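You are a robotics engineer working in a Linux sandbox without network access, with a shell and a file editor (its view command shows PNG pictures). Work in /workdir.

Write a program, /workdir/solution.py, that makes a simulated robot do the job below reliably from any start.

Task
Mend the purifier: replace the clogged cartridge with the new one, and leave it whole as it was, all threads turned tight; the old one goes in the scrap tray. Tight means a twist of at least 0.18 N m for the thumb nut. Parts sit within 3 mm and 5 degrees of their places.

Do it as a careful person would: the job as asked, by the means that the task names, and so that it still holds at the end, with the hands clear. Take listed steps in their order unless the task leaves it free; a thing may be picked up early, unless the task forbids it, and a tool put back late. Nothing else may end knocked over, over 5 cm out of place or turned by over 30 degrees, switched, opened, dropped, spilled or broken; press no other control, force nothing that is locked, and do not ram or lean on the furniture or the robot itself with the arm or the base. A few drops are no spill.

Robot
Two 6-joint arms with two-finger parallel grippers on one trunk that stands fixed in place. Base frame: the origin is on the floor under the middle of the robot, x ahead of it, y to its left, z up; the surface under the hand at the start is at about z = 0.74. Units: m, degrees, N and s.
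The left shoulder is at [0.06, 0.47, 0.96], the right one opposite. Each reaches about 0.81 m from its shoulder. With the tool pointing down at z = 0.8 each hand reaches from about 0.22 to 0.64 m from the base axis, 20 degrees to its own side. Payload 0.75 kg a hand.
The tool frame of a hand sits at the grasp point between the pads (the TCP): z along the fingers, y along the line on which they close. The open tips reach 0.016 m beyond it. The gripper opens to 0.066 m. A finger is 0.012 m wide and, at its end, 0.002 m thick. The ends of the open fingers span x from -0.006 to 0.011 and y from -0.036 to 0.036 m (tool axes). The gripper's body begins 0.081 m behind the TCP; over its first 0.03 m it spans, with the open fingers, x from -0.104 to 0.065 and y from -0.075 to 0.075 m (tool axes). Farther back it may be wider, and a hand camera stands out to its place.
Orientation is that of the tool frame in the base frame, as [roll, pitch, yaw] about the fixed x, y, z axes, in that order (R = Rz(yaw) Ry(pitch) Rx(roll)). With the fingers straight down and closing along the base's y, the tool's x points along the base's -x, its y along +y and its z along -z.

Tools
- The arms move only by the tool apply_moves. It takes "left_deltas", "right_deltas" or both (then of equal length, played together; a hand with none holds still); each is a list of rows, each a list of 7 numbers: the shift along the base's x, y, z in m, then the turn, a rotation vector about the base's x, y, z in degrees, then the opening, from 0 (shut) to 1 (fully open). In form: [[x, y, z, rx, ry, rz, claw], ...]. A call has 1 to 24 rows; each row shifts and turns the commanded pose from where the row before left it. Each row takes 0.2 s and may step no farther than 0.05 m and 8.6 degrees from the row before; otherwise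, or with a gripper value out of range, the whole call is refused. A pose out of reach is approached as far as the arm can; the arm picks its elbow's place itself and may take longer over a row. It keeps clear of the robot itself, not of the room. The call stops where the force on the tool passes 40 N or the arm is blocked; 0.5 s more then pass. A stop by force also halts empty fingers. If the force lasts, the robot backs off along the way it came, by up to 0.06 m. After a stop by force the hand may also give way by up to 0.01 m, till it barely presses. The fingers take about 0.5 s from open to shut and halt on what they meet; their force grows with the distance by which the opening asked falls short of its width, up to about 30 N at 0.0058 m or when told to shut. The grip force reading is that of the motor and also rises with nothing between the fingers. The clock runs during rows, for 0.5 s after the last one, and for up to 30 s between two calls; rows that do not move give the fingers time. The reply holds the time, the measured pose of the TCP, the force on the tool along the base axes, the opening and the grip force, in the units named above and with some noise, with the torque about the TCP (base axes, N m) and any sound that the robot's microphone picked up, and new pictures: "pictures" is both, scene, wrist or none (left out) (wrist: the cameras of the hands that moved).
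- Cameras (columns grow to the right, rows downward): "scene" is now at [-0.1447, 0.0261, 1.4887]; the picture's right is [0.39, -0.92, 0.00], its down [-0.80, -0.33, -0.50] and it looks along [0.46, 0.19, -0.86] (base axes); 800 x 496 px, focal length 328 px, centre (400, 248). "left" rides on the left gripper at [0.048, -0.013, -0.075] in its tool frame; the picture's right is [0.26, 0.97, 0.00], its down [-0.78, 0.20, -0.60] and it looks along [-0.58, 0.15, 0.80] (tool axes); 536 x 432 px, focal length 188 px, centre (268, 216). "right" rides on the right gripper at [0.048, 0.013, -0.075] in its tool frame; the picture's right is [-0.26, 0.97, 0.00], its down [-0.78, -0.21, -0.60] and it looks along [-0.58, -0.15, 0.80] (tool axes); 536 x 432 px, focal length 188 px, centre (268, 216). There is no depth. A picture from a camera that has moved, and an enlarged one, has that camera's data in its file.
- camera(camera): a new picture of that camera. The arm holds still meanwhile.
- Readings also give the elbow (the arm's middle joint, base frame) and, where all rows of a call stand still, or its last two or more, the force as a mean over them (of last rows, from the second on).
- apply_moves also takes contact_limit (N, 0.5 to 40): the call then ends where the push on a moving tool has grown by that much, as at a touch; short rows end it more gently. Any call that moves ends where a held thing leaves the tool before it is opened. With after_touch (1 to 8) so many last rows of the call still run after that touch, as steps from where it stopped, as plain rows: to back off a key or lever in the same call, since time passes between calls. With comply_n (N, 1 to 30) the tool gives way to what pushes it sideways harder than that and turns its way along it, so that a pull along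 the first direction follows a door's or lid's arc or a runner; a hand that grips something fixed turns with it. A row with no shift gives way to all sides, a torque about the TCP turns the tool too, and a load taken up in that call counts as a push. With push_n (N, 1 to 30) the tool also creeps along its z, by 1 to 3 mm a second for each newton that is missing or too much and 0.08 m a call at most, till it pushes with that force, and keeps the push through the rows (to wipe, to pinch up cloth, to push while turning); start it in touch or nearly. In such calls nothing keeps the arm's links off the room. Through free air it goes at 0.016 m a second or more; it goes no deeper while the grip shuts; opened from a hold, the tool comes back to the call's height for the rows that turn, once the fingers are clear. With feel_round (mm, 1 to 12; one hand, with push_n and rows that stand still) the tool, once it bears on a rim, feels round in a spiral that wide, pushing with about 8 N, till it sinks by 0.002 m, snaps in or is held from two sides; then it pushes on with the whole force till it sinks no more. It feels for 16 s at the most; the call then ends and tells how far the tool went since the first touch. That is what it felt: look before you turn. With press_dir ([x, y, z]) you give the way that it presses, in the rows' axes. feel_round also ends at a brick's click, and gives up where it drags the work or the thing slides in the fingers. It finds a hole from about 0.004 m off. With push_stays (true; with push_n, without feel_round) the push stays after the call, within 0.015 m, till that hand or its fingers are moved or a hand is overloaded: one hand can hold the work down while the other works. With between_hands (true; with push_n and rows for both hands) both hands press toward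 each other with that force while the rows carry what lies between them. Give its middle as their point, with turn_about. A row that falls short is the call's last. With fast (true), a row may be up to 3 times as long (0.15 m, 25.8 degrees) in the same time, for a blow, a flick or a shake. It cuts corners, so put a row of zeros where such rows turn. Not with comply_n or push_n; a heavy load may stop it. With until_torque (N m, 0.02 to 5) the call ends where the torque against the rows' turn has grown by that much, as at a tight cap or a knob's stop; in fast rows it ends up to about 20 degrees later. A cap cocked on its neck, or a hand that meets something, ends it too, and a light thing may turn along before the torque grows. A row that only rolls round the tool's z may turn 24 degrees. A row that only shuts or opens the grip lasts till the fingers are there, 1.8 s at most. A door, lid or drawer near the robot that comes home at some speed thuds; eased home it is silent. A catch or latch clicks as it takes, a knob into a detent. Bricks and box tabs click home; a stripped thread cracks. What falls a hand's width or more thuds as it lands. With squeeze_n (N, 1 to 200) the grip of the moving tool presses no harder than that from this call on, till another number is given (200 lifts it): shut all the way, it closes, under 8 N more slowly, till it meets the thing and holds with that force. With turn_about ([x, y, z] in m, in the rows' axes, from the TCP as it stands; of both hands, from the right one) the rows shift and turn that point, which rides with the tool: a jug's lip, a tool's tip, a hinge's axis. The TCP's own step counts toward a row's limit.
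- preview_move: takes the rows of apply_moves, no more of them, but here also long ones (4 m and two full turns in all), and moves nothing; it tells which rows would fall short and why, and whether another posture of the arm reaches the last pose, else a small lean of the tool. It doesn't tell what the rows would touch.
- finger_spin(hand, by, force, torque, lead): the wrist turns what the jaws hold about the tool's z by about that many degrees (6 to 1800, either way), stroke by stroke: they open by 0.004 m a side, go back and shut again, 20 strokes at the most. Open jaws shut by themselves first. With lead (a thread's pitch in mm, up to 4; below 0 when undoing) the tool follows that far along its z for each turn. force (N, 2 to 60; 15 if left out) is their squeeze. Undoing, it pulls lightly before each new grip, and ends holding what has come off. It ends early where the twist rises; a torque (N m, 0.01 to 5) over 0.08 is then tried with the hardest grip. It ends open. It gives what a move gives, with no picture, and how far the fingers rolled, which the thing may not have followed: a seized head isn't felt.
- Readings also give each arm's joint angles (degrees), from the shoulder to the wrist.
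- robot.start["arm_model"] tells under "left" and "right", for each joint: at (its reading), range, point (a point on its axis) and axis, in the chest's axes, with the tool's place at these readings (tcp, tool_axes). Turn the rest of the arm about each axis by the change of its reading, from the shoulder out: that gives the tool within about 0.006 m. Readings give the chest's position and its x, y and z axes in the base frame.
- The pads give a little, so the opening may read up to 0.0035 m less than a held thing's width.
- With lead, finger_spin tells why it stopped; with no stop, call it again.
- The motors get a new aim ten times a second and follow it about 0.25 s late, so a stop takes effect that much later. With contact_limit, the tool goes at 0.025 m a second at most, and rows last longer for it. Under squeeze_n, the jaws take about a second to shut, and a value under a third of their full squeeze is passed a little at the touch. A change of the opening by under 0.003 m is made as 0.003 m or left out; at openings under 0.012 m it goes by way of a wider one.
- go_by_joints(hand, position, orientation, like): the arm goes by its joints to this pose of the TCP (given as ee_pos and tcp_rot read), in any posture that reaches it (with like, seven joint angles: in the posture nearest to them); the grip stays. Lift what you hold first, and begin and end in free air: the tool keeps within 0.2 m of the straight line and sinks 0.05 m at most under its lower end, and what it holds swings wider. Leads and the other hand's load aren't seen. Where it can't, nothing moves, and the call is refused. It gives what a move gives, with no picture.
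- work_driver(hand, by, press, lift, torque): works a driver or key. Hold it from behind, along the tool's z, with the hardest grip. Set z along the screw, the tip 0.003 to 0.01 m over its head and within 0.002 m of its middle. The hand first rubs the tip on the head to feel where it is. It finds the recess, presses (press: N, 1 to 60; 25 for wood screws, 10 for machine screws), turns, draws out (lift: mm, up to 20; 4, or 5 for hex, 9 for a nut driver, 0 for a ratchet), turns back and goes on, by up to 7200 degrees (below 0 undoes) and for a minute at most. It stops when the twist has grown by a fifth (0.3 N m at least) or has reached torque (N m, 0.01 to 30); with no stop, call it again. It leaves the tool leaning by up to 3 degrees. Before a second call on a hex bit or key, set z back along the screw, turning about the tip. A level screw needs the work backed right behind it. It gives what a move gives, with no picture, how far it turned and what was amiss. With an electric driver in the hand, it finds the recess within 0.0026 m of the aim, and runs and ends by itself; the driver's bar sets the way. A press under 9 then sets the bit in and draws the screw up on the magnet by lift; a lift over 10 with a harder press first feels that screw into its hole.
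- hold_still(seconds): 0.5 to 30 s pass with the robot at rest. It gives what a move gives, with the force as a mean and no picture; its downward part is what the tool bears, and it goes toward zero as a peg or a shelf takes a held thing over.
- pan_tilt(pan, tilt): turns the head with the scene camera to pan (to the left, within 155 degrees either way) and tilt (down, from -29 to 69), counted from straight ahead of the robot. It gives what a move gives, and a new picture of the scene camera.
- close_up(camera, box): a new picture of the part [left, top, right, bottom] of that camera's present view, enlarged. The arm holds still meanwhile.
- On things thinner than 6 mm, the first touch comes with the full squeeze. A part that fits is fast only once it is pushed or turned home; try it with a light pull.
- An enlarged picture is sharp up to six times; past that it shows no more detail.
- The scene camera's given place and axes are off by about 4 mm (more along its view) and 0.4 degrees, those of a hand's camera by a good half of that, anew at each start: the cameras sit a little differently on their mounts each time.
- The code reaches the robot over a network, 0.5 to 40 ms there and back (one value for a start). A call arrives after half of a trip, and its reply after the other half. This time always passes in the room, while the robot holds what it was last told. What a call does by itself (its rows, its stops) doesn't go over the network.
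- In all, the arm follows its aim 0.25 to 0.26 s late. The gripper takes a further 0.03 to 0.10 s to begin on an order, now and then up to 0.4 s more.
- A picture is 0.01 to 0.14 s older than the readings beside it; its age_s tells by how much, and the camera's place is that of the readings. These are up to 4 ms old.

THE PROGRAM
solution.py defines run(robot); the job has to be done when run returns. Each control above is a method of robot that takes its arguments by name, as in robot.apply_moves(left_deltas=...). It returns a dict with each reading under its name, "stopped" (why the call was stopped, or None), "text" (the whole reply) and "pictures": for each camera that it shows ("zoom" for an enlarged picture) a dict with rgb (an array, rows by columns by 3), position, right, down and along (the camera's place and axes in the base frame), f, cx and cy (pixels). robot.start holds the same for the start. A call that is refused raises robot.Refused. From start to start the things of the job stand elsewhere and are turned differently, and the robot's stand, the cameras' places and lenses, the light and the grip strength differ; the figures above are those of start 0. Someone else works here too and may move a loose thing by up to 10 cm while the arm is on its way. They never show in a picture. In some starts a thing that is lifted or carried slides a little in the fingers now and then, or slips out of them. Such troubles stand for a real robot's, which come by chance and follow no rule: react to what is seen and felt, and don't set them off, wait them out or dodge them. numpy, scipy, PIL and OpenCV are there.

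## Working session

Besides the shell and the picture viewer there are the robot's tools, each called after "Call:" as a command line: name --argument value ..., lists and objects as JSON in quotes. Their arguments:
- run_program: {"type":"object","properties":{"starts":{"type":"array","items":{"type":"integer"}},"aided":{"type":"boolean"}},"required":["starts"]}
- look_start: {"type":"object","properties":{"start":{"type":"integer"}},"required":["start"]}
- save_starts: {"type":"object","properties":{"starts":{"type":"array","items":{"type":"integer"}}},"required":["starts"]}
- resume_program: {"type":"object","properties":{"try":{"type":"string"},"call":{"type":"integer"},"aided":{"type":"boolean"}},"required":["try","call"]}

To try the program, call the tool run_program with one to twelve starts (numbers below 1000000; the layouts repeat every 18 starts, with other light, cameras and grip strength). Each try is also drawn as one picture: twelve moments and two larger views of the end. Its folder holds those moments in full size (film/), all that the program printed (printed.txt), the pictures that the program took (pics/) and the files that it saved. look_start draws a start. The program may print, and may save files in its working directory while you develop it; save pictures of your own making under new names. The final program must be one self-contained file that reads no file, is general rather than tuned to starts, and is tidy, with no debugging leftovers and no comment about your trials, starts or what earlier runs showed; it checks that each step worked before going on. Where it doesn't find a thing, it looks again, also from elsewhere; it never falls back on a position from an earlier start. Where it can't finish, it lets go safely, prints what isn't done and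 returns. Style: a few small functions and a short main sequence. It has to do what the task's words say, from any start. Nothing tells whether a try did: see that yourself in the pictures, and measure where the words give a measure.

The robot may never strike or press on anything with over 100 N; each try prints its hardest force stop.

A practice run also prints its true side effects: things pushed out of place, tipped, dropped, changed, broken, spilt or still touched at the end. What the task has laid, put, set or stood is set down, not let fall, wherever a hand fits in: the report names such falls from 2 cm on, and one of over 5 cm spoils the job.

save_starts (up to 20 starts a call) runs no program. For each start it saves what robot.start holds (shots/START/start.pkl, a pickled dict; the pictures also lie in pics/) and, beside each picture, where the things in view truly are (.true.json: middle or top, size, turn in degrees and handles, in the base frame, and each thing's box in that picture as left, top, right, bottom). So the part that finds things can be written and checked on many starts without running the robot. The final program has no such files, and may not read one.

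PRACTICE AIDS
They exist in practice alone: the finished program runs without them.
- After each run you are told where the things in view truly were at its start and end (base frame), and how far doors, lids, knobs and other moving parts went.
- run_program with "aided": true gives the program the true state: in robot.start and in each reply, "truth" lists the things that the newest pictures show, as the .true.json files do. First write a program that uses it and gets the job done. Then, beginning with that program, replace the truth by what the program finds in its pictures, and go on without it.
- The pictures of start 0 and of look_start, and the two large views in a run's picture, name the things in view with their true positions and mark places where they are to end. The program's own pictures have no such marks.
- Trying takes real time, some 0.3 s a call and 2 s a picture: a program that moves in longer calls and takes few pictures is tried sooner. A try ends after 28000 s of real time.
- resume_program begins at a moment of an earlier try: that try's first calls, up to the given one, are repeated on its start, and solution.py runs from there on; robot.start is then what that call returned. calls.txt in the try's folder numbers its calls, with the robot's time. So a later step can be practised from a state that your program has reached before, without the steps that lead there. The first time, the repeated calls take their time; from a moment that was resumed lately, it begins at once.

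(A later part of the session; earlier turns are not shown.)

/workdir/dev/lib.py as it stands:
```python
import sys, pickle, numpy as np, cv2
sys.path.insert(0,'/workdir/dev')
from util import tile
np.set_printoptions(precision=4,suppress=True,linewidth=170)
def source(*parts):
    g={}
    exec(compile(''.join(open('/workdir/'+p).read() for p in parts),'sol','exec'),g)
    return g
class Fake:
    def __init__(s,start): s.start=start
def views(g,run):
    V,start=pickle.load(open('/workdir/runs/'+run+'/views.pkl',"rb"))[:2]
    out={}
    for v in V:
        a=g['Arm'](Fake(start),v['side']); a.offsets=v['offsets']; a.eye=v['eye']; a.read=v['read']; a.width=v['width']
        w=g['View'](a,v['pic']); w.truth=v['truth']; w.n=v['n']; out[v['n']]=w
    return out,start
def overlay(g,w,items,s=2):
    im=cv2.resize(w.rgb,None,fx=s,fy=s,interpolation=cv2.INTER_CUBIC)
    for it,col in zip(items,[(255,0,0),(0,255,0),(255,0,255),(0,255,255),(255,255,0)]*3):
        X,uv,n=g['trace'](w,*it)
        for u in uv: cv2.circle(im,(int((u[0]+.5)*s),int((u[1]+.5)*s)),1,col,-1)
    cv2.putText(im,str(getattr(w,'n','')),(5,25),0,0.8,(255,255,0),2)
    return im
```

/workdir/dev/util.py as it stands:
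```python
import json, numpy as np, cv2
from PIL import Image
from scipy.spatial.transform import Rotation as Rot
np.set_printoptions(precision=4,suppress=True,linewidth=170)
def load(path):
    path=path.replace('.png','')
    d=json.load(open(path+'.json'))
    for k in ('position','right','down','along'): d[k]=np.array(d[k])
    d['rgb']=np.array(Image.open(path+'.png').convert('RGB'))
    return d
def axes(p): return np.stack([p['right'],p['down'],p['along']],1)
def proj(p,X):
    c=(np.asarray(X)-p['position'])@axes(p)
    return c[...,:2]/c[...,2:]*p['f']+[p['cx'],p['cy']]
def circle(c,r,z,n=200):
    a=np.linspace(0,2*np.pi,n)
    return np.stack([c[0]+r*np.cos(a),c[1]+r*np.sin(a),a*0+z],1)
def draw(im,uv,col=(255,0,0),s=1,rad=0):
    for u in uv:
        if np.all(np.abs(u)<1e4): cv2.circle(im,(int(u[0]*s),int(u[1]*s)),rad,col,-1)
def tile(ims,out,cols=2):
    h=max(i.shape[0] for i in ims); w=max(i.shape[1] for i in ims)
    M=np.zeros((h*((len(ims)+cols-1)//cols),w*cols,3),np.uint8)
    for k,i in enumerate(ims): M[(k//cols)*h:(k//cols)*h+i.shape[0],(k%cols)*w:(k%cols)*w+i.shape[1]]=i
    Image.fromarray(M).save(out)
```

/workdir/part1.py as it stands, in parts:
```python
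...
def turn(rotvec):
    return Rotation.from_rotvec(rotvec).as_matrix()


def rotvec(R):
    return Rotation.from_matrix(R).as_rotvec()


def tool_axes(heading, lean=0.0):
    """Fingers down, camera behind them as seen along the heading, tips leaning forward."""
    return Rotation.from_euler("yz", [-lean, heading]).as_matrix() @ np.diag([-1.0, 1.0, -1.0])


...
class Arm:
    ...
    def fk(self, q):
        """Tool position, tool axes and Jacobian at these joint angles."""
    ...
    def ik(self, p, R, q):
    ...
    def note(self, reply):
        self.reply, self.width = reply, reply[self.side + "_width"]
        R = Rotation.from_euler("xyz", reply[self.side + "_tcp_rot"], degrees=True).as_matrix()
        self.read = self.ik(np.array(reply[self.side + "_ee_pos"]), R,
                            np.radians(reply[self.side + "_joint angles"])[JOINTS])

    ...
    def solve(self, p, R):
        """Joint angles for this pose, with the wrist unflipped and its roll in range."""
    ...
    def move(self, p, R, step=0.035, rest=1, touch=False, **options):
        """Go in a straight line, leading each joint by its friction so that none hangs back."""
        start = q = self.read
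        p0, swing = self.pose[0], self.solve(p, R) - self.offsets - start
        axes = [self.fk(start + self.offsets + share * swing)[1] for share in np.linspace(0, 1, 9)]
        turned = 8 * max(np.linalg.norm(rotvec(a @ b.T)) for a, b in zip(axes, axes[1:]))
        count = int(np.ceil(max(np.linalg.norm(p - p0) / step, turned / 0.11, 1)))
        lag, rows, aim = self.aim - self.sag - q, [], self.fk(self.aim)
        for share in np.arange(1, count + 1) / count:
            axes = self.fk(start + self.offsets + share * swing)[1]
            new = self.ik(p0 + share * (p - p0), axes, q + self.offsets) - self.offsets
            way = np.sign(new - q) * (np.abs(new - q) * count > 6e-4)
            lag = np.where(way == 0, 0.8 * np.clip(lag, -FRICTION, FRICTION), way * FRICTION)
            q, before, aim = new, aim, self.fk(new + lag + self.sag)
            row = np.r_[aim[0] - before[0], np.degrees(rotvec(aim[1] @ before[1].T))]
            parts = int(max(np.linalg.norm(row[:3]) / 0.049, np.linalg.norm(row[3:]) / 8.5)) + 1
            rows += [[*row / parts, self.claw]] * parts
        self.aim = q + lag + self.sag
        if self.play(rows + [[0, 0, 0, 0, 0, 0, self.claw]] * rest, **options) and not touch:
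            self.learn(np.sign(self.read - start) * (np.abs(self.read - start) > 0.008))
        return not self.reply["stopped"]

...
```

View /workdir/pics/a.png

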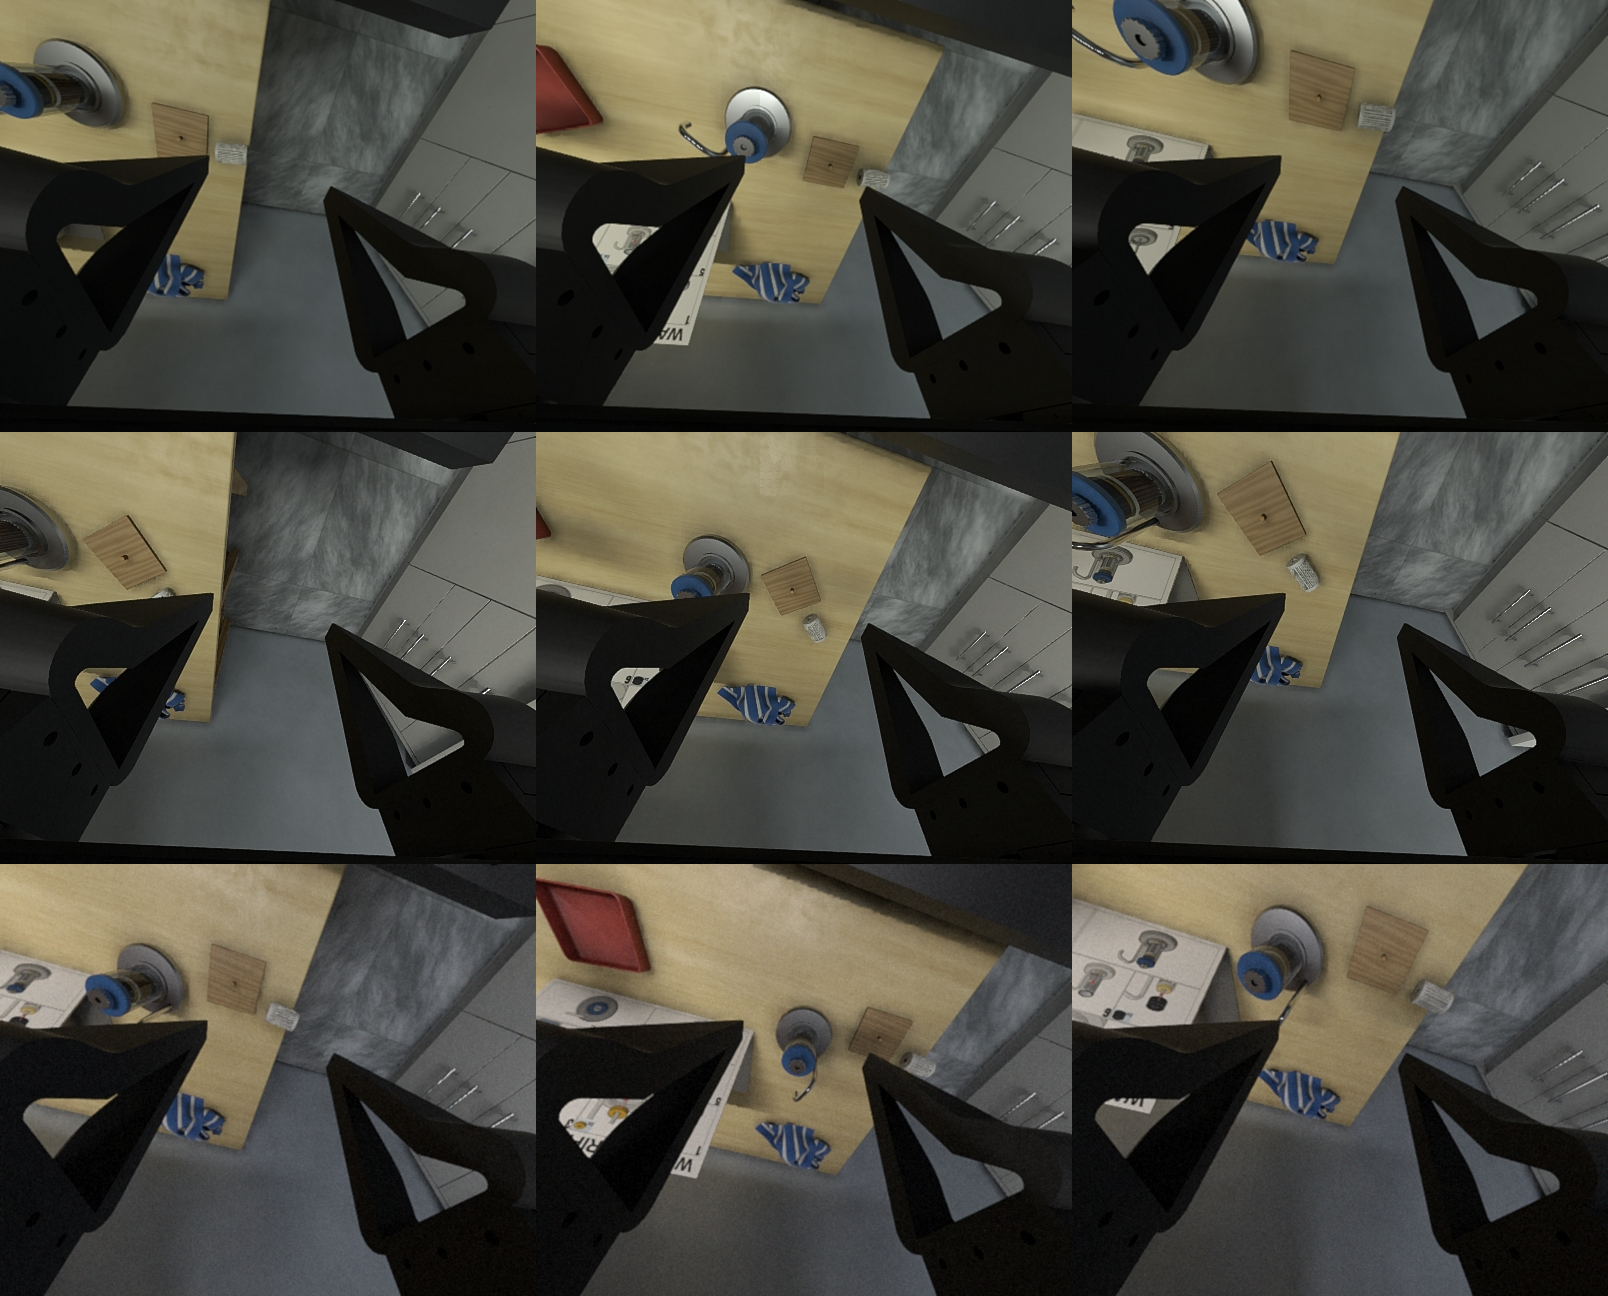

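```bash
cd /workdir/dev && cat > t31.py <<'E'
from lib import *
import sys
g=source('part1.py','part2.py'); turn,rotvec,tool_axes=g['turn'],g['rotvec'],g['tool_axes']
np.set_printoptions(precision=2,suppress=True,linewidth=200)
def track(run,side):
    V,start,tape=pickle.load(open(f'/workdir/runs/{run}/views.pkl','rb'))
    a=g['Arm'](Fake(start),side); p,R=a.fk(a.aim)[:2]; R=tool_axes(0); out=[]; prev=a.read
    for n,(name,kw,r) in enumerate(tape):
        if side+'_deltas' in kw:
            for row in kw[side+'_deltas']: p=p+row[:3]; R=turn(np.radians(row[3:6]))@R
            a.note(r); q=a.ik(p,R,a.read); out.append((n,a.read.copy(),q,a.read-prev,p.copy(),R.copy(),np.radians(r[side+'_joint angles'])[[0,1,3,4,5,6]],len(kw[side+'_deltas']))); prev=a.read
    return a,out
if __name__=='__main__':
  for k,side in((0,'left'),(6,'right'),(1,'left')):
    a,out=track(f'009_start{k}',side); print(k)
    for n,read,q,d,p,R,j,m in out: print(n,m,'read',np.degrees(read),'moved',np.degrees(d),'cmd-read',np.degrees(q-read),'j-read',np.degrees(j-read))
E
python3 t31.py
```

```text
0
1 4 read [ 26.11 -11.   100.17  -0.02  91.01  26.26] moved [  4.65 -10.13  -0.45  -0.11   9.98   4.86] cmd-read [-0.33 -1.2  -1.45 -0.02  0.88 -0.5 ] j-read [-0.11 -0.    0.03  0.02 -0.01 -0.06]
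5 9 read [55.87 17.79 64.13  0.21 98.22 55.55] moved [ 29.76  28.79 -36.03   0.23   7.2   29.29] cmd-read [-0.16  0.36 -2.38  0.22  1.16  0.07] j-read [ 0.03  0.01 -0.03 -0.01 -0.02 -0.05]
7 6 read [43.82  0.44 92.17 -7.79 79.21 44.87] moved [-12.05 -17.35  28.03  -7.99 -19.01 -10.69] cmd-read [-0.3  -1.1  -1.13 -0.07  0.76 -0.47] j-read [-0.02 -0.04  0.03 -0.01 -0.01  0.03]
9 6 read [ 31.98 -21.86 109.47  -0.37  91.61  31.92] moved [-11.84 -22.3   17.31   7.42  12.4  -12.95] cmd-read [-0.54 -0.29 -0.97  0.33  0.96 -0.61] j-read [ 0.02 -0.04  0.03 -0.03 -0.01 -0.02]
17 9 read [32.27 22.11 72.03 -0.1  86.41 -0.17] moved [  0.29  43.97 -37.45   0.27  -5.2  -32.09] cmd-read [ 0.08  0.26 -2.69 -0.1   1.61 -0.05] j-read [-0.07 -0.01  0.07  0.   -0.11 -0.03]
19 8 read [ 28.18  27.56  71.06  -0.28  81.73 -38.43] moved [ -4.09   5.45  -0.96  -0.18  -4.69 -38.25] cmd-read [ 0.11 -0.08 -1.97 -0.24  0.73 -0.  ] j-read [ 0.02  0.04 -0.06 -0.02  0.07  0.03]
21 13 read [36.34 27.71 70.97  0.22 81.59 38.36] moved [ 8.16  0.15 -0.09  0.5  -0.14 76.79] cmd-read [ 0.06 -0.35 -1.84  0.13  1.17 -0.07] j-read [-0.04 -0.01  0.13 -0.02 -0.09 -0.06]
23 8 read [32.5  32.57 67.51 -0.2  80.18  0.18] moved [ -3.84   4.85  -3.46  -0.42  -1.41 -38.18] cmd-read [-0.14 -0.24 -1.89 -0.01  0.83 -0.32] j-read [ 0.   -0.07  0.09  0.   -0.08  0.02]
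25 3 read [32.18 36.48 59.56 -2.23 83.97 -6.14] moved [-0.32  3.91 -7.95 -2.02  3.8  -6.32] cmd-read [-0.1   0.13 -2.49 -0.06  1.39 -0.05] j-read [ 0.02 -0.08  0.14  0.03 -0.07  0.04]
26 5 read [32.14 37.67 61.27 -2.05 81.19 -6.2 ] moved [-0.04  1.19  1.71  0.18 -2.78 -0.06] cmd-read [-0.08 -0.35 -0.73 -0.06  0.55  0.28] j-read [-0.04 -0.07  0.13  0.05  0.01 -0.  ]
27 4 read [32.15 38.09 63.33 -2.08 78.81 -6.1 ] moved [ 0.01  0.42  2.06 -0.03 -2.38  0.1 ] cmd-read [-0.06 -0.39 -0.58 -0.13  0.23  0.32] j-read [-0.05 -0.09  0.17  0.08 -0.11  0.  ]
28 3 read [32.16 36.88 59.98 -2.05 83.38 -5.86] moved [ 0.01 -1.21 -3.34  0.03  4.57  0.24] cmd-read [-0.07 -1.63 -2.51 -0.15  1.51  0.15] j-read [-0.06 -0.08  0.12  0.05 -0.08 -0.04]
29 4 read [32.11 37.14 61.85 -2.01 80.75 -5.92] moved [-0.05  0.26  1.86  0.04 -2.63 -0.06] cmd-read [-0.02 -0.19 -1.16 -0.22  0.87  0.06] j-read [-0.01 -0.04  0.05  0.01 -0.05  0.02]
30 4 read [32.1  37.71 63.72 -2.01 78.21 -5.94] moved [-0.01  0.56  1.87 -0.   -2.54 -0.02] cmd-read [ 0.02 -0.05 -1.17 -0.27  0.98  0.06] j-read [ 0.   -0.01 -0.02  0.01 -0.01  0.04]
31 3 read [32.11 37.12 59.23 -2.08 84.18 -5.93] moved [ 0.01 -0.59 -4.49 -0.07  5.97  0.01] cmd-read [ 0.07 -1.79 -2.2  -0.25  1.22  0.03] j-read [-0.01 -0.12  0.17 -0.02 -0.08  0.03]
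32 4 read [32.1  37.07 62.2  -2.03 80.67 -5.93] moved [-0.01 -0.05  2.96  0.05 -3.51  0.01] cmd-read [ 0.07 -0.18 -1.49 -0.28  0.97  0.05] j-read [ 0.   -0.07  0.1  -0.07 -0.07  0.03]
33 4 read [32.13 37.77 63.62 -2.12 78.35 -5.89] moved [ 0.04  0.7   1.42 -0.09 -2.33  0.04] cmd-read [ 0.07 -0.13 -1.26 -0.23  0.91 -0.02] j-read [-0.03 -0.07  0.08  0.02 -0.05 -0.01]
6
1 5 read [ 26.28 -12.09 100.87  -0.02  90.5   26.03] moved [ -8.42 -16.68   3.07   0.03  12.07  -8.53] cmd-read [-0.6  -0.2  -2.05  0.06  1.32 -0.32] j-read [-0.08  0.09 -0.07  0.02 -0.   -0.03]
12 9 read [56.03 18.04 63.86 -0.13 98.02 56.17] moved [ 29.75  30.12 -37.01  -0.11   7.52  30.14] cmd-read [-0.34  0.6  -2.62  0.54  1.52 -0.22] j-read [-0.03  0.06 -0.06  0.03 -0.02 -0.07]
14 6 read [43.39  0.8  91.98 -7.6  79.57 44.54] moved [-12.64 -17.24  28.12  -7.48 -18.46 -11.63] cmd-read [-0.02 -1.08 -1.35 -0.1   0.72 -0.25] j-read [ 0.01 -0.   -0.08  0.    0.03 -0.04]
16 6 read [ 31.61 -22.   109.78   0.14  91.5   31.27] moved [-11.78 -22.81  17.8    7.75  11.93 -13.27] cmd-read [-0.03 -0.04 -1.54 -0.11  1.2   0.17] j-read [-0.01  0.    0.02 -0.04  0.    0.03]
17 10 read [50.36 27.46 63.   -0.4  89.9   0.32] moved [ 18.75  49.46 -46.78  -0.54  -1.6  -30.95] cmd-read [-0.28  0.02 -1.88 -0.08  1.06 -0.23] j-read [-0.06  0.04 -0.1  -0.    0.1  -0.02]
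19 8 read [53.45 32.33 63.14  0.22 84.81 38.08] moved [ 3.08  4.87  0.14  0.61 -5.08 37.76] cmd-read [ 0.17  0.21 -2.26  0.01  1.02  0.14] j-read [-0.05  0.07 -0.14 -0.02  0.09 -0.08]
21 13 read [ 46.04  32.45  62.98  -0.35  84.86 -38.67] moved [ -7.41   0.12  -0.15  -0.57   0.04 -76.76] cmd-read [-0.   -0.28 -1.67 -0.18  0.74  0.44] j-read [-0.04 -0.05  0.02 -0.05 -0.06  0.07]
23 8 read [49.81 37.57 58.84 -0.1  83.64  0.18] moved [ 3.78  5.11 -4.14  0.26 -1.22 38.85] cmd-read [ 0.17 -0.05 -2.01  0.03  0.93  0.19] j-read [-0.01  0.03  0.06 -0.   -0.04 -0.08]
25 2 read [49.89 44.14 45.99 -1.74 92.09 -1.22] moved [  0.07   6.58 -12.86  -1.64   8.45  -1.4 ] cmd-read [ 0.04  0.49 -3.19 -0.48  1.92 -0.19] j-read [ 0.01 -0.04  0.01  0.04 -0.09 -0.08]
26 5 read [49.85 44.62 48.91 -2.37 88.95 -1.55] moved [-0.04  0.48  2.93 -0.62 -3.13 -0.33] cmd-read [-0.03  0.33 -2.16 -0.07  1.38 -0.02] j-read [ 0.05  0.08 -0.01 -0.03  0.05 -0.05]
27 4 read [49.86 45.17 50.57 -2.37 86.64 -1.54] moved [ 0.01  0.55  1.66 -0.   -2.31  0.01] cmd-read [-0.08  0.1  -1.7   0.19  1.12  0.14] j-read [-0.06  0.13 -0.17 -0.03  0.16 -0.06]
28 3 read [49.85 44.88 45.2  -1.97 92.72 -1.58] moved [-0.01 -0.29 -5.37  0.4   6.08 -0.04] cmd-read [-0.1  -1.32 -3.11 -0.05  1.64  0.17] j-read [ 0.05  0.02 -0.1  -0.03  0.08 -0.02]
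29 4 read [49.88 44.42 47.91 -2.04 89.48 -1.45] moved [ 0.03 -0.47  2.71 -0.07 -3.24  0.14] cmd-read [-0.16 -0.98 -1.39 -0.1   0.84  0.09] j-read [-0.08  0.08 -0.11  0.04  0.12 -0.05]
30 5 read [49.76 45.15 50.96 -1.97 86.19 -1.55] moved [-0.12  0.74  3.05  0.07 -3.29 -0.1 ] cmd-read [-0.09 -0.04 -1.72 -0.21  1.24  0.04] j-read [ 0.04  0.05 -0.06 -0.03  0.01 -0.05]
31 3 read [49.81 45.14 44.64 -2.06 92.93 -1.43] moved [ 0.06 -0.02 -6.32 -0.09  6.75  0.12] cmd-read [-0.03 -1.72 -2.41 -0.2   1.37  0.06] j-read [-0.01  0.06 -0.14  0.06  0.07  0.03]
32 4 read [49.82 44.9  48.46 -2.06 89.24 -1.39] moved [ 0.01 -0.23  3.83  0.   -3.7   0.04] cmd-read [-0.08 -1.77 -1.46 -0.22  0.88 -0.13] j-read [-0.02 -0.   -0.06  0.06  0.06 -0.01]
33 4 read [49.78 44.76 51.15 -2.17 86.08 -1.71] moved [-0.04 -0.14  2.69 -0.11 -3.16 -0.32] cmd-read [-0.05 -0.24 -1.76 -0.15  1.3   0.13] j-read [ 0.02  0.04 -0.05 -0.03  0.02  0.01]
1
1 7 read [ 25.82 -11.43 100.46  -0.07  91.05  25.87] moved [-24.84 -21.28  18.39  -0.12   2.03 -24.64] cmd-read [-0.02 -0.95 -0.6  -0.19  0.52 -0.04] j-read [-0.02  0.03 -0.06  0.07  0.05  0.03]
5 9 read [55.87 17.75 64.76  0.12 97.58 55.74] moved [ 30.05  29.17 -35.7    0.19   6.52  29.87] cmd-read [ 0.08  0.64 -2.87 -0.    1.55  0.24] j-read [ 0.03 -0.05  0.04 -0.02  0.02  0.06]
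7 6 read [43.74  0.7  91.94 -7.84 79.36 44.7 ] moved [-12.13 -17.05  27.18  -7.96 -18.21 -11.04] cmd-read [ 0.07 -1.17 -0.98 -0.31  0.65  0.09] j-read [ 0.06  0.   -0.04  0.04  0.14 -0.  ]
9 6 read [ 31.93 -21.67 109.41  -0.4   91.62  31.66] moved [-11.81 -22.37  17.47   7.44  12.25 -13.04] cmd-read [-0.03 -0.54 -0.8   0.19  0.86  0.2 ] j-read [-0.03 -0.03 -0.01 -0.   -0.02  0.04]
17 11 read [55.64 21.72 72.21  0.   86.42  0.09] moved [ 23.71  43.39 -37.2    0.4   -5.2  -31.58] cmd-read [ 0.09 -0.11 -1.68 -0.21  0.99  0.12] j-read [-0.04 -0.02 -0.01 -0.   -0.02  0.01]
19 8 read [ 51.44  26.81  72.07  -0.11  81.1  -38.5 ] moved [ -4.2    5.09  -0.14  -0.11  -5.32 -38.58] cmd-read [ 0.03 -0.17 -1.31 -0.35  0.49  0.23] j-read [-0.04 -0.11  0.03  0.01 -0.   -0.  ]
21 13 read [59.57 26.95 71.99  0.12 81.53 38.59] moved [ 8.13  0.14 -0.08  0.23  0.43 77.09] cmd-read [ 0.08 -0.17 -1.57 -0.01  0.79  0.04] j-read [-0.07  0.05 -0.09  0.08  0.07  0.01]
23 8 read [55.68 31.91 68.62 -0.   79.62 -0.17] moved [ -3.89   4.96  -3.37  -0.12  -1.91 -38.77] cmd-read [-0.13 -0.23 -1.56 -0.3   0.68  0.21] j-read [ 0.02 -0.01  0.08  0.   -0.02 -0.03]
25 2 read [55.67 35.15 61.48  0.66 81.99  1.63] moved [-0.01  3.25 -7.14  0.66  2.37  1.8 ] cmd-read [-0.05  0.01 -2.04  0.24  1.09  0.31] j-read [ 0.03 -0.05  0.02  0.04  0.01 -0.03]
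26 5 read [55.65 35.75 64.11  0.97 78.66  1.61] moved [-0.02  0.6   2.63  0.31 -3.33 -0.02] cmd-read [ 0.01  0.1  -1.19  0.19  0.73  0.28] j-read [ 0.05 -0.05 -0.01  0.03  0.04 -0.01]
27 4 read [55.65 36.45 65.91  0.98 76.16  1.56] moved [-0.    0.7   1.81  0.01 -2.5  -0.04] cmd-read [ 0.03  0.12 -1.32  0.26  0.79  0.32] j-read [ 0.05 -0.05 -0.01  0.02  0.04  0.04]
28 3 read [55.66 35.29 61.58  1.37 81.74  1.61] moved [ 0.01 -1.16 -4.34  0.39  5.58  0.05] cmd-read [ 0.03 -1.17 -2.57 -0.07  1.37  0.34] j-read [ 0.04  0.11 -0.18  0.03  0.16 -0.01]
29 4 read [55.65 36.01 63.43  1.18 79.17  1.57] moved [-0.02  0.72  1.86 -0.19 -2.57 -0.04] cmd-read [ 0.05 -0.05 -1.01 -0.08  0.39  0.35] j-read [ 0.05 -0.01 -0.03  0.02  0.03  0.03]
30 4 read [55.63 36.61 65.49  1.19 76.41  1.49] moved [-0.02  0.59  2.06  0.01 -2.76 -0.08] cmd-read [ 0.07 -0.09 -0.99 -0.14  0.4   0.47] j-read [ 0.07  0.09 -0.09  0.01  0.09  0.11]
31 3 read [55.68 35.64 61.05  1.07 81.93  1.68] moved [ 0.05 -0.97 -4.45 -0.12  5.52  0.18] cmd-read [ 0.07 -1.65 -1.88 -0.07  0.89  0.36] j-read [ 0.02 -0.04  0.05  0.03 -0.03  0.02]
32 4 read [55.68 35.66 64.4   0.96 78.25  1.73] moved [ 0.    0.03  3.35 -0.1  -3.68  0.06] cmd-read [ 0.03 -0.05 -1.49  0.07  0.9   0.15] j-read [ 0.02  0.04 -0.1   0.04  0.15 -0.03]
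33 4 read [55.67 36.42 65.48  1.07 76.41  1.67] moved [-0.01  0.75  1.08  0.11 -1.84 -0.07] cmd-read [ 0.03 -0.03 -1.09  0.06  0.55  0.16] j-read [ 0.03 -0.02  0.02 -0.07 -0.01  0.03]
```

```bash
cd /workdir/dev && cat > t32.py <<'E'
from t31 import *
for k in range(12):
    side='right' if k in(2,6,9) else 'left'
    a,out=track(f'009_start{k}',side); 
    E=np.array([(a.fk(o[1])[0]-o[4])*1000 for o in out]); 
    print(k,' '.join(str(e.round(1)) for e in E[[9,10,12,13,15,16]]))
for run in ['008_start7']:
    V,start,tape=pickle.load(open(f'/workdir/runs/{run}/views.pkl','rb'))
    a,out=track(run,'left')
    for o in out[60:150]:
        n=o[0]; kw=tape[n][1]; rows=np.array(kw['left_deltas']); p,R=a.fk(o[1])[:2]
        print(n,len(rows),tape[n][2]['clock'],(rows[:,:3].sum(0)*1000).round(1),rows[:,3:6].sum(0).round(1),'err',((p-o[4])*1000).round(1),np.degrees(rotvec(R@o[5].T)),tape[n][2]['left_width'],tape[n][2]['stopped'] or '')
E
python3 t32.py | cut -c1-170
```

```text
0 [-1.8 -0.  -7.1] [-2.4  0.3 -6.6] [-2.2  0.3 -7.8] [-2.   0.4 -6.5] [-2.8  1.4 -9.4] [-2.3  1.2 -7.7]
1 [-0.8  2.5 -5.3] [-0.8  3.3 -5.8] [-1.6  2.6 -5.8] [-1.6  2.7 -5.9] [-1.4  3.1 -8.3] [-1.3  2.8 -5.9]
2 [ 0.1 -2.6 -6.6] [-0.4 -2.5 -6.9] [ -2.2  -2.2 -20. ] [-1.9 -1.  -6.2] [ -3.   -1.3 -21.6] [-2.7 -0.2 -6.2]
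3 [-2.3  1.2 -6.1] [-1.6  1.5 -6. ] [-0.   1.7 -6.3] [-1.2  1.9 -6.6] [-2.   1.6 -5.5] [-1.7  1.3 -5.9]
4 [ -2.8  -0.  -25.5] [ -3.7   0.5 -29.3] [ -3.    0.3 -19.1] [ -1.9   0.6 -21.5] [ -2.1   1.4 -10. ] [ -1.2   1.3 -12.8]
5 [-1.3  1.4 -5. ] [-1.1  1.5 -6.1] [-2.1  1.1 -5.2] [-2.5  1.3 -5.5] [-2.   1.1 -4.8] [-2.   1.3 -6.3]
6 [-2.3 -1.9 -8. ] [-1.8 -2.  -7.8] [ -3.1  -0.7 -16.6] [-2.9 -0.9 -9.3] [ -3.3  -1.6 -24.5] [ -2.5  -1.3 -11.5]
7 [-1.2  1.3 -7.5] [-0.8  1.4 -7. ] [-1.   1.5 -6.9] [-1.1  1.1 -7.1] [-0.4  1.5 -6.8] [-0.7  0.5 -7.1]
8 [-1.2 -0.5 -5.9] [-2.2  0.8 -6.2] [-1.6  1.5 -6.6] [-1.1  2.1 -6.8] [-1.7  1.8 -8. ] [-2.   2.3 -7.9]
9 [-2.4  0.4 -7.8] [-2.2 -0.1 -7.4] [-0.9  0.5 -7.1] [-0.6 -0.6 -7.7] [-0.7 -1.9 -8.3] [-0.7 -1.1 -7.8]
10 [-1.9  0.2 -7.1] [-1.7  0.3 -7. ] [ -1.6   1.3 -22.5] [ -1.5   2.1 -11.2] [-0.4  1.4 -7.4] [-0.7  2.  -7.4]
11 [-0.8  3.3 -7.7] [-1.   3.6 -9.6] [-0.9  2.3 -9.1] [-1.   1.4 -5.7] [ -0.6   0.8 -18.1] [-1.5  1.7 -7.7]
71 1 94.5 [0. 0. 0.] [0. 0. 0.] err [  7.9  15.6 -12.1] [   0.79   11.43 -159.3 ] 0.0253 
72 14 97.8 [0. 0. 0.] [ -3.9 -15.3 317.1] err [  6.3  13.1 -11.6] [   1.04   11.02 -159.6 ] 0.0251 
73 3 98.9 [-1.  -0.4  4.6] [-0.7 -0.5 -0.2] err [  7.5  13.2 -13. ] [   2.61    8.94 -159.43] 0.0251 
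75 2 99.8 [-0. -0. -7.] [-0.   0.   0.1] err [ 6.7 13.2 -9.2] [   2.82    8.54 -159.52] 0.0251 
76 1 100.8 [0. 0. 0.] [0. 0. 0.] err [ 6.7 13.2 -9.1] [   2.85    8.4  -159.53] 0.04 
77 14 104.2 [0. 0. 0.] [   7.    11.3 -319.2] err [  6.5  13.1 -10. ] [   2.76    8.96 -159.06] 0.04 
78 2 105.1 [ 3.8 -1.8 13.3] [-0.5 -0.4  0.5] err [  4.6  14.7 -16.1] [   3.02    8.67 -159.66] 0.04 
79 2 106.0 [-2.2  2.7 -3.6] [0.4 0.2 0.1] err [  5.9  13.  -12.1] [   2.64    8.95 -159.52] 0.04 
80 2 106.9 [ 2.5 -3.   4.8] [-0.4 -0.5 -0.2] err [  5.   14.4 -13.4] [   3.81    7.98 -159.37] 0.04 
82 1 107.8 [0. 0. 0.] [0. 0. 0.] err [  8.   16.1 -12.4] [   3.91    7.7  -159.07] 0.0242 
83 14 111.3 [0. 0. 0.] [ -9.3  -8.3 318.7] err [  8.7  14.1 -10.9] [   4.45    6.54 -159.39] 0.0239 
84 3 112.4 [ 3.5 -0.8 11.5] [0.1 0.  0.3] err [  5.5  14.5 -12.1] [   4.16    7.08 -159.65] 0.0239 
86 5 113.9 [ 0.  -0.1 33.3] [ 0.  -0.   0.1] err [  6.6  13.9 -18.2] [   3.7     8.04 -159.59] 0.0239 
88 24 119.2 [-1.2  1.6 -6. ] [   2.     4.9 -150. ] err [ 7.4 13.4 -2.3] [  -0.82    5.67 -158.93] 0.0239 
89 3 120.3 [ 0. -0.  0.] [  0.3   0.4 -12.5] err [ 8.7 12.8 -4.3] [  -0.66    5.93 -159.01] 0.0239 
91 12 123.3 [-136.5  125.1    6.3] [-2.2 -4.6 64.3] err [ 8.6 12.7 -1.7] [   7.35    5.05 -159.36] 0.0239 
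92 7 125.2 [  -3.9    1.  -187.6] [-0.1  1.  -0.9] err [ 8.1 11.8  6. ] [   5.61    3.19 -159.14] 0.0237 
93 2 126.1 [ 6.4 -7.3  0.1] [-1.  -0.6 -0.3] err [ 4.  17.2  3.4] [   6.75    1.37 -159.43] 0.0237 
94 5 127.7 [ -0.3  -0.6 -19.3] [-0.   0.1  0.2] err [ 4.1 16.7  8.8] [   6.51    1.17 -159.53] 0.0237 
95 1 128.6 [0. 0. 0.] [0. 0. 0.] err [ 4.3 16.7  4.8] [   6.35    1.45 -159.44] 0.0439 
96 7 130.5 [ 2.6 -1.5 60.8] [-0.5 -0.8  0.2] err [ 2.6 18.3 -5.9] [   7.6     1.42 -159.49] 0.0446 
98 5 132.0 [  0.5   2.4 132.3] [ 0.2 -0.7  0.8] err [ 5.8 15.3 -5.7] [   9.78    1.79 -159.17] 0.0446 
99 1 132.9 [0. 0. 0.] [0. 0. 0.] err [ 6.4 15.6 -4.5] [  10.2     1.81 -159.15] 0.0658 
100 12 135.8 [ 114.5 -104.2  -19.5] [  2.2   3.5 -64.7] err [ 5.5 13.4 -1.1] [   0.13    0.28 -159.1 ] 0.0658 
102 2 136.8 [ 13.1 -15.4 -23.9] [-0.2 -1.2 -0.3] err [ 5.4 16.2 -1.5] [   2.77    0.05 -159.19] 0.0658 
103 2 137.7 [ 0.5 -1.1 12.1] [-0.8 -1.2 -0. ] err [  5.1  15.6 -13.5] [   5.71   -0.64 -159.24] 0.0658 
104 2 138.6 [-2.4  4.6 -2.7] [0.8 0.7 0.2] err [  6.3  12.  -12.3] [   4.3     0.76 -159.45] 0.0658 
105 2 139.5 [ 3.3 -3.3  6.8] [-0.9 -0.8  0. ] err [  3.8  15.  -15.9] [   5.73   -0.6  -159.47] 0.0658 
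106 8 141.7 [ -4.    3.7 -54.8] [ 1.3  1.2 -0.2] err [ 6.9 12.3  4.1] [   4.26    0.17 -159.44] 0.0658 
108 1 143.1 [0. 0. 0.] [0. 0. 0.] err [ 7.1 12.4  3.9] [   4.26    0.17 -159.44] 0.0568 
109 9 145.4 [ 4.1 -4.  79.2] [-1.2 -1.   0.3] err [  5.   15.2 -18.7] [   5.44   -0.44 -159.3 ] 0.0568 
110 10 147.9 [-1.2 -0.3 57.8] [0.8 0.6 0.4] err [ 7.3 13.9 -5. ] [   4.63    0.38 -159.21] 0.0568 
113 12 150.9 [-124.2  236.9    1. ] [-0.9 -1.8 64.7] err [ 8.8 10.9  1.2] [   8.15    6.66 -159.39] 0.0568 
114 6 152.7 [  -2.9   -0.2 -149. ] [-0.3  1.5 -1. ] err [ 8.  11.2  6.4] [   5.32    5.09 -159.29] 0.0568 
115 2 153.6 [ 6.8 -4.5  2.2] [-1.  -0.7 -0.1] err [ 3.1 15.4  2.8] [   6.2     3.29 -159.34] 0.0568 
116 5 155.1 [ -5.5   3.3 -21.6] [ 0.3  0.7 -0.1] err [ 8.8 11.  12.1] [   5.75    2.35 -159.36] 0.0568 
117 1 155.8 [0. 0. 0.] [0. 0. 0.] err [ 7.7 11.7  5.9] [   5.02    2.9  -159.29] 0.066 
118 7 157.7 [ 7.  -3.7 62.6] [-0.8 -1.7  0.4] err [ 4.1 14.4 -2.5] [   8.62    1.93 -159.2 ] 0.066 
120 3 158.9 [-1.1  1.7 47.4] [0.4 0.2 0.3] err [ 4.3 14.8 -3.4] [   8.39    3.36 -159.36] 0.066 
121 1 159.8 [0. 0. 0.] [0. 0. 0.] err [ 4.2 14.9 -3. ] [   8.38    3.5  -159.36] 0.0541 
122 12 162.7 [ 105.6 -217.8  -18.9] [  1.5   3.3 -64.7] err [ 6.3 15.  -0.5] [   1.35    1.63 -159.23] 0.0541 
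124 2 163.6 [ 13.9 -15.4 -29.2] [-0.6 -0.9 -0. ] err [ 5.  16.8 -1. ] [   3.35    0.44 -159.22] 0.0541 
125 2 164.5 [ 1.1 -1.8 12.9] [-1.1 -1.1 -0.1] err [  4.8  17.4 -12.5] [   5.3    -1.17 -159.08] 0.0541 
126 8 166.7 [ -4.6   4.6 -54.5] [ 1.5  1.3 -0.4] err [ 7.6 13.1  3.3] [   3.45    0.29 -159.21] 0.0541 
128 1 168.1 [0. 0. 0.] [0. 0. 0.] err [ 7.5 13.   2.7] [   3.45    0.29 -159.21] 0.0389 
129 5 169.6 [ 5.1 -3.8 46. ] [-1.3 -1.2  0.4] err [  3.7  17.  -18.5] [   5.09   -0.25 -159.43] 0.0389 
130 6 171.3 [-0.6 -0.2 33.6] [-0.3 -0.2  0.2] err [  5.3  15.7 -18. ] [   5.31   -0.94 -159.41] 0.0389 
133 12 174.3 [-32.8 135.8  -5.9] [-0.6 -1.8 64.7] err [ 6.  11.5 -4.5] [  10.82    7.07 -159.33] 0.0389 
134 6 176.1 [  -4.1    2.1 -154.3] [-0.5  1.9 -0.6] err [ 6.4 11.7  5. ] [   6.95    3.74 -159.13] 0.0389 
135 2 177.0 [ 6.1 -4.6  0.8] [-0.5 -0.1 -0.1] err [ 2.1 14.6  1.5] [   6.63    3.13 -159.16] 0.0389 
136 5 178.5 [  0.9  -0.6 -19. ] [-0.4 -0.  -0.2] err [ 2.6 14.3  3.7] [   6.62    2.43 -159.03] 0.0389 
137 1 179.4 [0. 0. 0.] [0. 0. 0.] err [ 3.1 13.9  3.3] [   6.77    2.15 -159.02] 0.0538 
138 7 181.3 [ 2.6 -1.1 62.1] [-0.4 -0.8  0.2] err [ 0.8 16.7 -8.1] [   7.59    2.24 -159.35] 0.0538 
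140 5 182.8 [ -0.8   1.7 130.7] [ 0.3 -0.4  0.9] err [  4.6  15.1 -10. ] [   8.76    3.21 -159.22] 0.0538 
141 1 184.1 [0. 0. 0.] [0. 0. 0.] err [ 4.5 15.  -9.5] [   8.76    3.21 -159.22] 0.0499 
142 12 187.0 [  14.5 -116.8  -18.5] [  1.4   3.4 -65. ] err [ 6.3 15.3 -1. ] [   0.93    0.2  -159.12] 0.0499 
144 3 188.1 [ 13.  -15.5 -41.7] [-0.2 -0.9 -0.1] err [ 5.  15.8 -1.2] [   3.24   -0.18 -159.48] 0.0499 
145 8 190.2 [ -3.9   4.  -44.1] [ 0.7  0.5 -0.1] err [ 7.2 13.   3.6] [   2.09    1.05 -159.47] 0.0499 
147 1 191.2 [0. 0. 0.] [0. 0. 0.] err [ 8.6 13.9  3.7] [   2.66    1.19 -159.27] 0.0334 
148 6 192.9 [ 4.6 -5.3 48.5] [-1.5 -1.6  0.3] err [  1.7  20.  -22.9] [   4.39    1.39 -159.26] 0.0329 
149 7 194.8 [ 2.  -0.6 39. ] [-0.8 -0.7  0.1] err [  5.1  15.8 -17.9] [   7.15   -2.37 -159.02] 0.0329 
152 12 197.8 [-34.4 136.   -4.8] [-0.7 -1.  64.7] err [ 7.1 12.7 -4.9] [  11.08    6.8  -158.96] 0.0329 
153 5 199.3 [  -4.4    1.8 -132.4] [-0.3  1.9 -0.8] err [ 6.5 12.2  5.2] [   7.18    4.41 -159.15] 0.0329 
154 2 200.2 [ 6.9 -4.9  0.5] [-0.9 -0.4  0. ] err [ 2.7 16.4  1.3] [   7.38    2.78 -159.35] 0.0329 
155 5 201.7 [ -6.    4.4 -22.3] [0.5 1.  0. ] err [ 7.6 12.4  7.3] [   5.19    3.2  -159.01] 0.0327 
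156 1 202.6 [0. 0. 0.] [0. 0. 0.] err [ 8.3 10.7  6.8] [   5.77    2.8  -159.09] 0.0499 
157 7 204.6 [ 7.6 -5.4 65.4] [-1.  -1.6  0.2] err [ 0.6 17.1 -9.3] [   8.04    2.23 -159.22] 0.0497 
159 5 206.1 [  0.2   2.3 133.2] [ 0.3 -0.3  0.7] err [ 4.6 14.2 -8.8] [   8.44    3.55 -159.41] 0.0497 
160 1 206.8 [0. 0. 0.] [0. 0. 0.] err [ 4.6 14.3 -8.3] [   8.44    3.55 -159.41] 0.0536 
161 12 209.7 [  14.3 -117.   -41.9] [  1.3   3.3 -65. ] err [ 6.7 15.6 -1.7] [   0.84   -0.18 -158.92] 0.0536 
163 3 210.8 [ 12.5 -15.5 -64. ] [-0.1 -0.9 -0.4] err [ 5.2 16.1 -1.4] [   3.38    0.01 -159.14] 0.0536 
164 8 213.0 [ -3.6   3.7 -43.4] [ 0.5  0.4 -0.2] err [ 7.4 13.4  3.2] [   2.68    0.33 -159.1 ] 0.0536 
166 1 214.4 [0. 0. 0.] [0. 0. 0.] err [ 7.6 13.6  2.9] [   2.87    0.27 -159.09] 0.038 
167 9 216.7 [ 5.2 -5.3 78.2] [-1.2 -1.4  0.3] err [  3.5  18.  -20.3] [   4.66    0.24 -159.23] 0.038 
168 10 219.2 [-0.2  0.5 67.2] [-0.3 -0.5  0.5] err [  6.6  14.7 -19.2] [   6.26   -1.08 -159.34] 0.038 
171 12 222.2 [-25.4 241.6  -6.1] [-0.3 -1.1 64.8] err [ 7.4 11.1 -3. ] [   9.      7.28 -159.2 ] 0.038 
172 6 223.9 [  -4.1    0.8 -151.5] [-0.7  1.9 -0.9] err [ 7.4 12.   5.1] [   5.4     4.21 -159.46] 0.038 
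173 2 224.9 [ 7.9 -3.7  0.5] [-0.7 -0.6  0.1] err [ 2.5 14.7  1.2] [   6.14    2.8  -159.3 ] 0.038 
174 5 226.4 [ -6.8   2.8 -22. ] [ 0.3  1.  -0.2] err [ 7.9 11.6  7.1] [   3.92    2.72 -159.29] 0.038 
175 1 227.3 [0. 0. 0.] [0. 0. 0.] err [ 7.5 11.9  5.1] [   4.07    2.58 -159.28] 0.0538 
176 7 229.2 [ 8.6 -3.2 64.2] [-0.5 -1.8  0.2] err [ 1.4 15.4 -7. ] [   6.84    2.94 -159.46] 0.0538 
178 4 230.6 [-0.8  1.6 95.4] [ 0.3 -0.2  0.7] err [ 4.1 14.9 -7.1] [   7.58    3.9  -159.34] 0.0538 
179 12 233.5 [   6.2 -223.2  -19.5] [  0.9   2.9 -64.9] err [ 5.9 14.4 -1.5] [   1.24   -0.27 -159.08] 0.0538 
182 1 234.2 [0. 0. 0.] [0. 0. 0.] err [ 6.1 14.5 -1.4] [   1.24   -0.27 -159.18] 0.0538 
183 12 237.1 [-10.6 226.   16.6] [-0.4 -2.4 64.8] err [ 8.2 11.9 -2.7] [   7.16    5.76 -159.27] 0.0538 
184 5 238.7 [  -4.1   -0.2 -113.5] [-0.3  1.5 -0.7] err [ 8.  11.7  5.4] [   4.82    3.87 -159.44] 0.0538 
186 2 239.6 [ -7.8  -2.2 -19.4] [-0.3  0.2  0. ] err [ 8.  12.9  5.1] [   4.04    3.19 -159.12] 0.0538 
187 2 240.5 [ 7.1 -3.5  3. ] [-0.5 -0.8 -0.3] err [ 2.2 14.6  2.2] [   5.21    2.28 -159.29] 0.0538 
188 2 241.4 [-5.9  3.8 -3.7] [0.6 0.8 0.3] err [ 7.9 12.1  5.3] [   3.83    3.03 -159.35] 0.0538 
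189 5 243.0 [ -0.5  -0.4 -20. ] [-0.  -0.  -0.1] err [ 7.6 12.6  5.5] [   3.73    3.17 -158.93] 0.0538 
```

```bash
cd /workdir/dev && cat > t33.py <<'E'
from t31 import *
import glob
from scipy.optimize import least_squares
D=[]
for k in range(12):
  for side in('left','right'):
    a,out=track(f'009_start{k}',side)
    for n,read,q,d,p,R,j,m in out:
        if read[2]<np.radians(30): continue
        P,Rr,J=a.fk(read); e=np.r_[p-P,rotvec(R@Rr.T)]
        # gravity levers: dz/dq of elbow, wrist, tool
        W=P-.2*Rr[:,2]; Jw=J[:3]+np.cross(J[3:].T,W-P).T
        elbow=.306*np.sin(read[1]+np.radians(11.3))
        D.append(dict(k=k,side=side,Ji=np.linalg.inv(J),e=e,way=np.sign(d)*(np.abs(d)>.008),tw=-Jw[2],tt=-(J[2]-Jw[2]),elbow=elbow,read=read,n=n,q=q))
keys=sorted({(d['k'],d['side']) for d in D})
rows=[];rhs=[];info=[]
NP=6+8
for d in D:
    i=keys.index((d['k'],d['side'])); dq=d['q']-d['read']
    for j in range(6):
        if d['way'][j]==0: continue
        r=np.zeros(NP+6*len(keys)); r[j]=d['way'][j]
        if j==1: r[6]=d['tw'][1]; r[7]=d['elbow']; r[8]=d['tt'][1]
        if j==2: r[9]=d['tw'][2]; r[10]=d['tt'][2]
        if j==4: r[11]=d['tt'][4]; r[12]=np.cos(d['read'][5])
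        if j==3: r[13]=d['tt'][3]
        r[NP+6*i:NP+6*i+6]=d['Ji'][j]
        rows.append(r); rhs.append(dq[j]); info.append((i,j,d['way'][j],d['n']))
A=np.array(rows); b=np.array(rhs); info=np.array(info)
reg=np.zeros(A.shape[1]); reg[NP:]=np.tile([.2,.2,.2,.5,.5,.5],len(keys))
x=np.linalg.solve(A.T@A+np.diag(reg**2+1e-9),A.T@b); res=np.degrees(b-A@x)
print('friction',np.degrees(x[:6])); print('grav',np.degrees(x[6:NP]))
for j in range(6): print(j,res[info[:,1]==j].std().round(3))
for i,key in enumerate(keys): print(key,x[NP+6*i:NP+6*i+3]*1000,np.degrees(x[NP+6*i+3:NP+6*i+6]),'dF',np.array([np.mean((res*info[:,2])[(info[:,0]==i)&(info[:,1]==j)]) for j in range(6)]))
E
python3 t33.py
```

```text
friction [0.06 0.76 0.44 0.14 0.22 0.11]
grav [-0.9  -2.81 -5.76 -1.33  7.21 -5.63  0.08  0.68]
0 0.174
1 0.214
2 0.342
3 0.122
4 0.258
5 0.189
(0, 'left') [2.32 0.06 5.16] [-0.11 -0.08  0.06] dF [-0.03  0.06  0.09  0.03 -0.05 -0.07]
(0, 'right') [1.06 0.44 3.58] [-0.14  0.1  -0.2 ] dF [ 0.01 -0.01  0.08  0.08 -0.05  0.03]
(1, 'left') [ 1.26 -1.72  3.63] [-0.02 -0.09  0.13] dF [ 0.05  0.01 -0.03  0.13 -0.01 -0.04]
(1, 'right') [ 1.05 -0.3   4.25] [-0.28  0.03 -0.39] dF [ 0.01 -0.02 -0.    0.07  0.04 -0.05]
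(2, 'left') [ 0.52 -0.21  4.37] [ 0.07 -0.06  0.2 ] dF [ 0.03 -0.08  0.03 -0.16 -0.03  0.1 ]
(2, 'right') [1.97 0.32 3.96] [-0.05 -0.03 -0.21] dF [-0.04  0.03  0.11 -0.01  0.06 -0.  ]
(3, 'left') [ 1.42 -0.8   4.08] [-0.02 -0.31  0.27] dF [-0.04  0.01 -0.06 -0.04  0.01 -0.02]
(3, 'right') [1.39 0.83 4.19] [-0.32 -0.05 -0.  ] dF [0.04 0.15 0.47 0.09 0.13 0.06]
(4, 'left') [0.47 0.22 2.39] [0.12 0.07 0.08] dF [-0.07 -0.03 -0.28 -0.06 -0.03  0.05]
(4, 'right') [0.94 1.26 4.51] [-0.1  -0.03 -0.31] dF [-0.06 -0.02  0.13  0.19  0.09 -0.03]
(5, 'left') [ 2.57 -0.13  4.45] [ 0.1  -0.29  0.09] dF [ 0.07 -0.05 -0.01 -0.01  0.   -0.07]
(5, 'right') [0.55 2.16 3.65] [-0.1  -0.   -0.16] dF [-0.02  0.07  0.17  0.05 -0.02  0.04]
(6, 'left') [ 1.79 -0.42  2.49] [-0.14  0.02  0.32] dF [-0.09 -0.07 -0.24  0.04  0.01 -0.06]
(6, 'right') [2.78 0.14 4.88] [-0.03 -0.09 -0.23] dF [-0.01 -0.02 -0.14 -0.05  0.01 -0.06]
(7, 'left') [ 0.58 -0.82  5.09] [-0.06 -0.19  0.06] dF [ 0.05 -0.01 -0.04 -0.16  0.05  0.07]
(7, 'right') [ 0.37 -0.2   4.25] [-0.06  0.12 -0.28] dF [ 0.05  0.04 -0.03 -0.04 -0.05  0.11]
(8, 'left') [ 1.45 -0.29  4.48] [ 0.01 -0.12  0.07] dF [-0.01 -0.01 -0.08 -0.06 -0.06  0.02]
(8, 'right') [0.34 0.71 4.2 ] [-0.21  0.23 -0.18] dF [-0.09 -0.18 -0.17  0.06 -0.14 -0.1 ]
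(9, 'left') [ 0.95 -1.56  2.62] [0.12 0.11 0.39] dF [-0.   -0.24 -0.27  0.   -0.15  0.01]
(9, 'right') [ 1.13 -0.26  4.95] [-0.07 -0.17 -0.21] dF [-0.03 -0.02  0.03  0.12  0.01  0.04]
(10, 'left') [ 1.18 -0.29  4.15] [ 0.   -0.12  0.09] dF [ 0.07  0.1   0.1   0.07 -0.02  0.04]
(10, 'right') [0.75 0.75 3.  ] [-0.31  0.07 -0.31] dF [-0.04 -0.1  -0.06 -0.07 -0.06 -0.1 ]
(11, 'left') [ 0.53 -1.08  2.93] [ 0.17 -0.12  0.01] dF [0.06 0.11 0.04 0.   0.03 0.01]
(11, 'right') [2.32 2.13 3.08] [ 0.04 -0.11 -0.29] dF [0.05 0.05 0.32 0.1  0.1  0.08]
```

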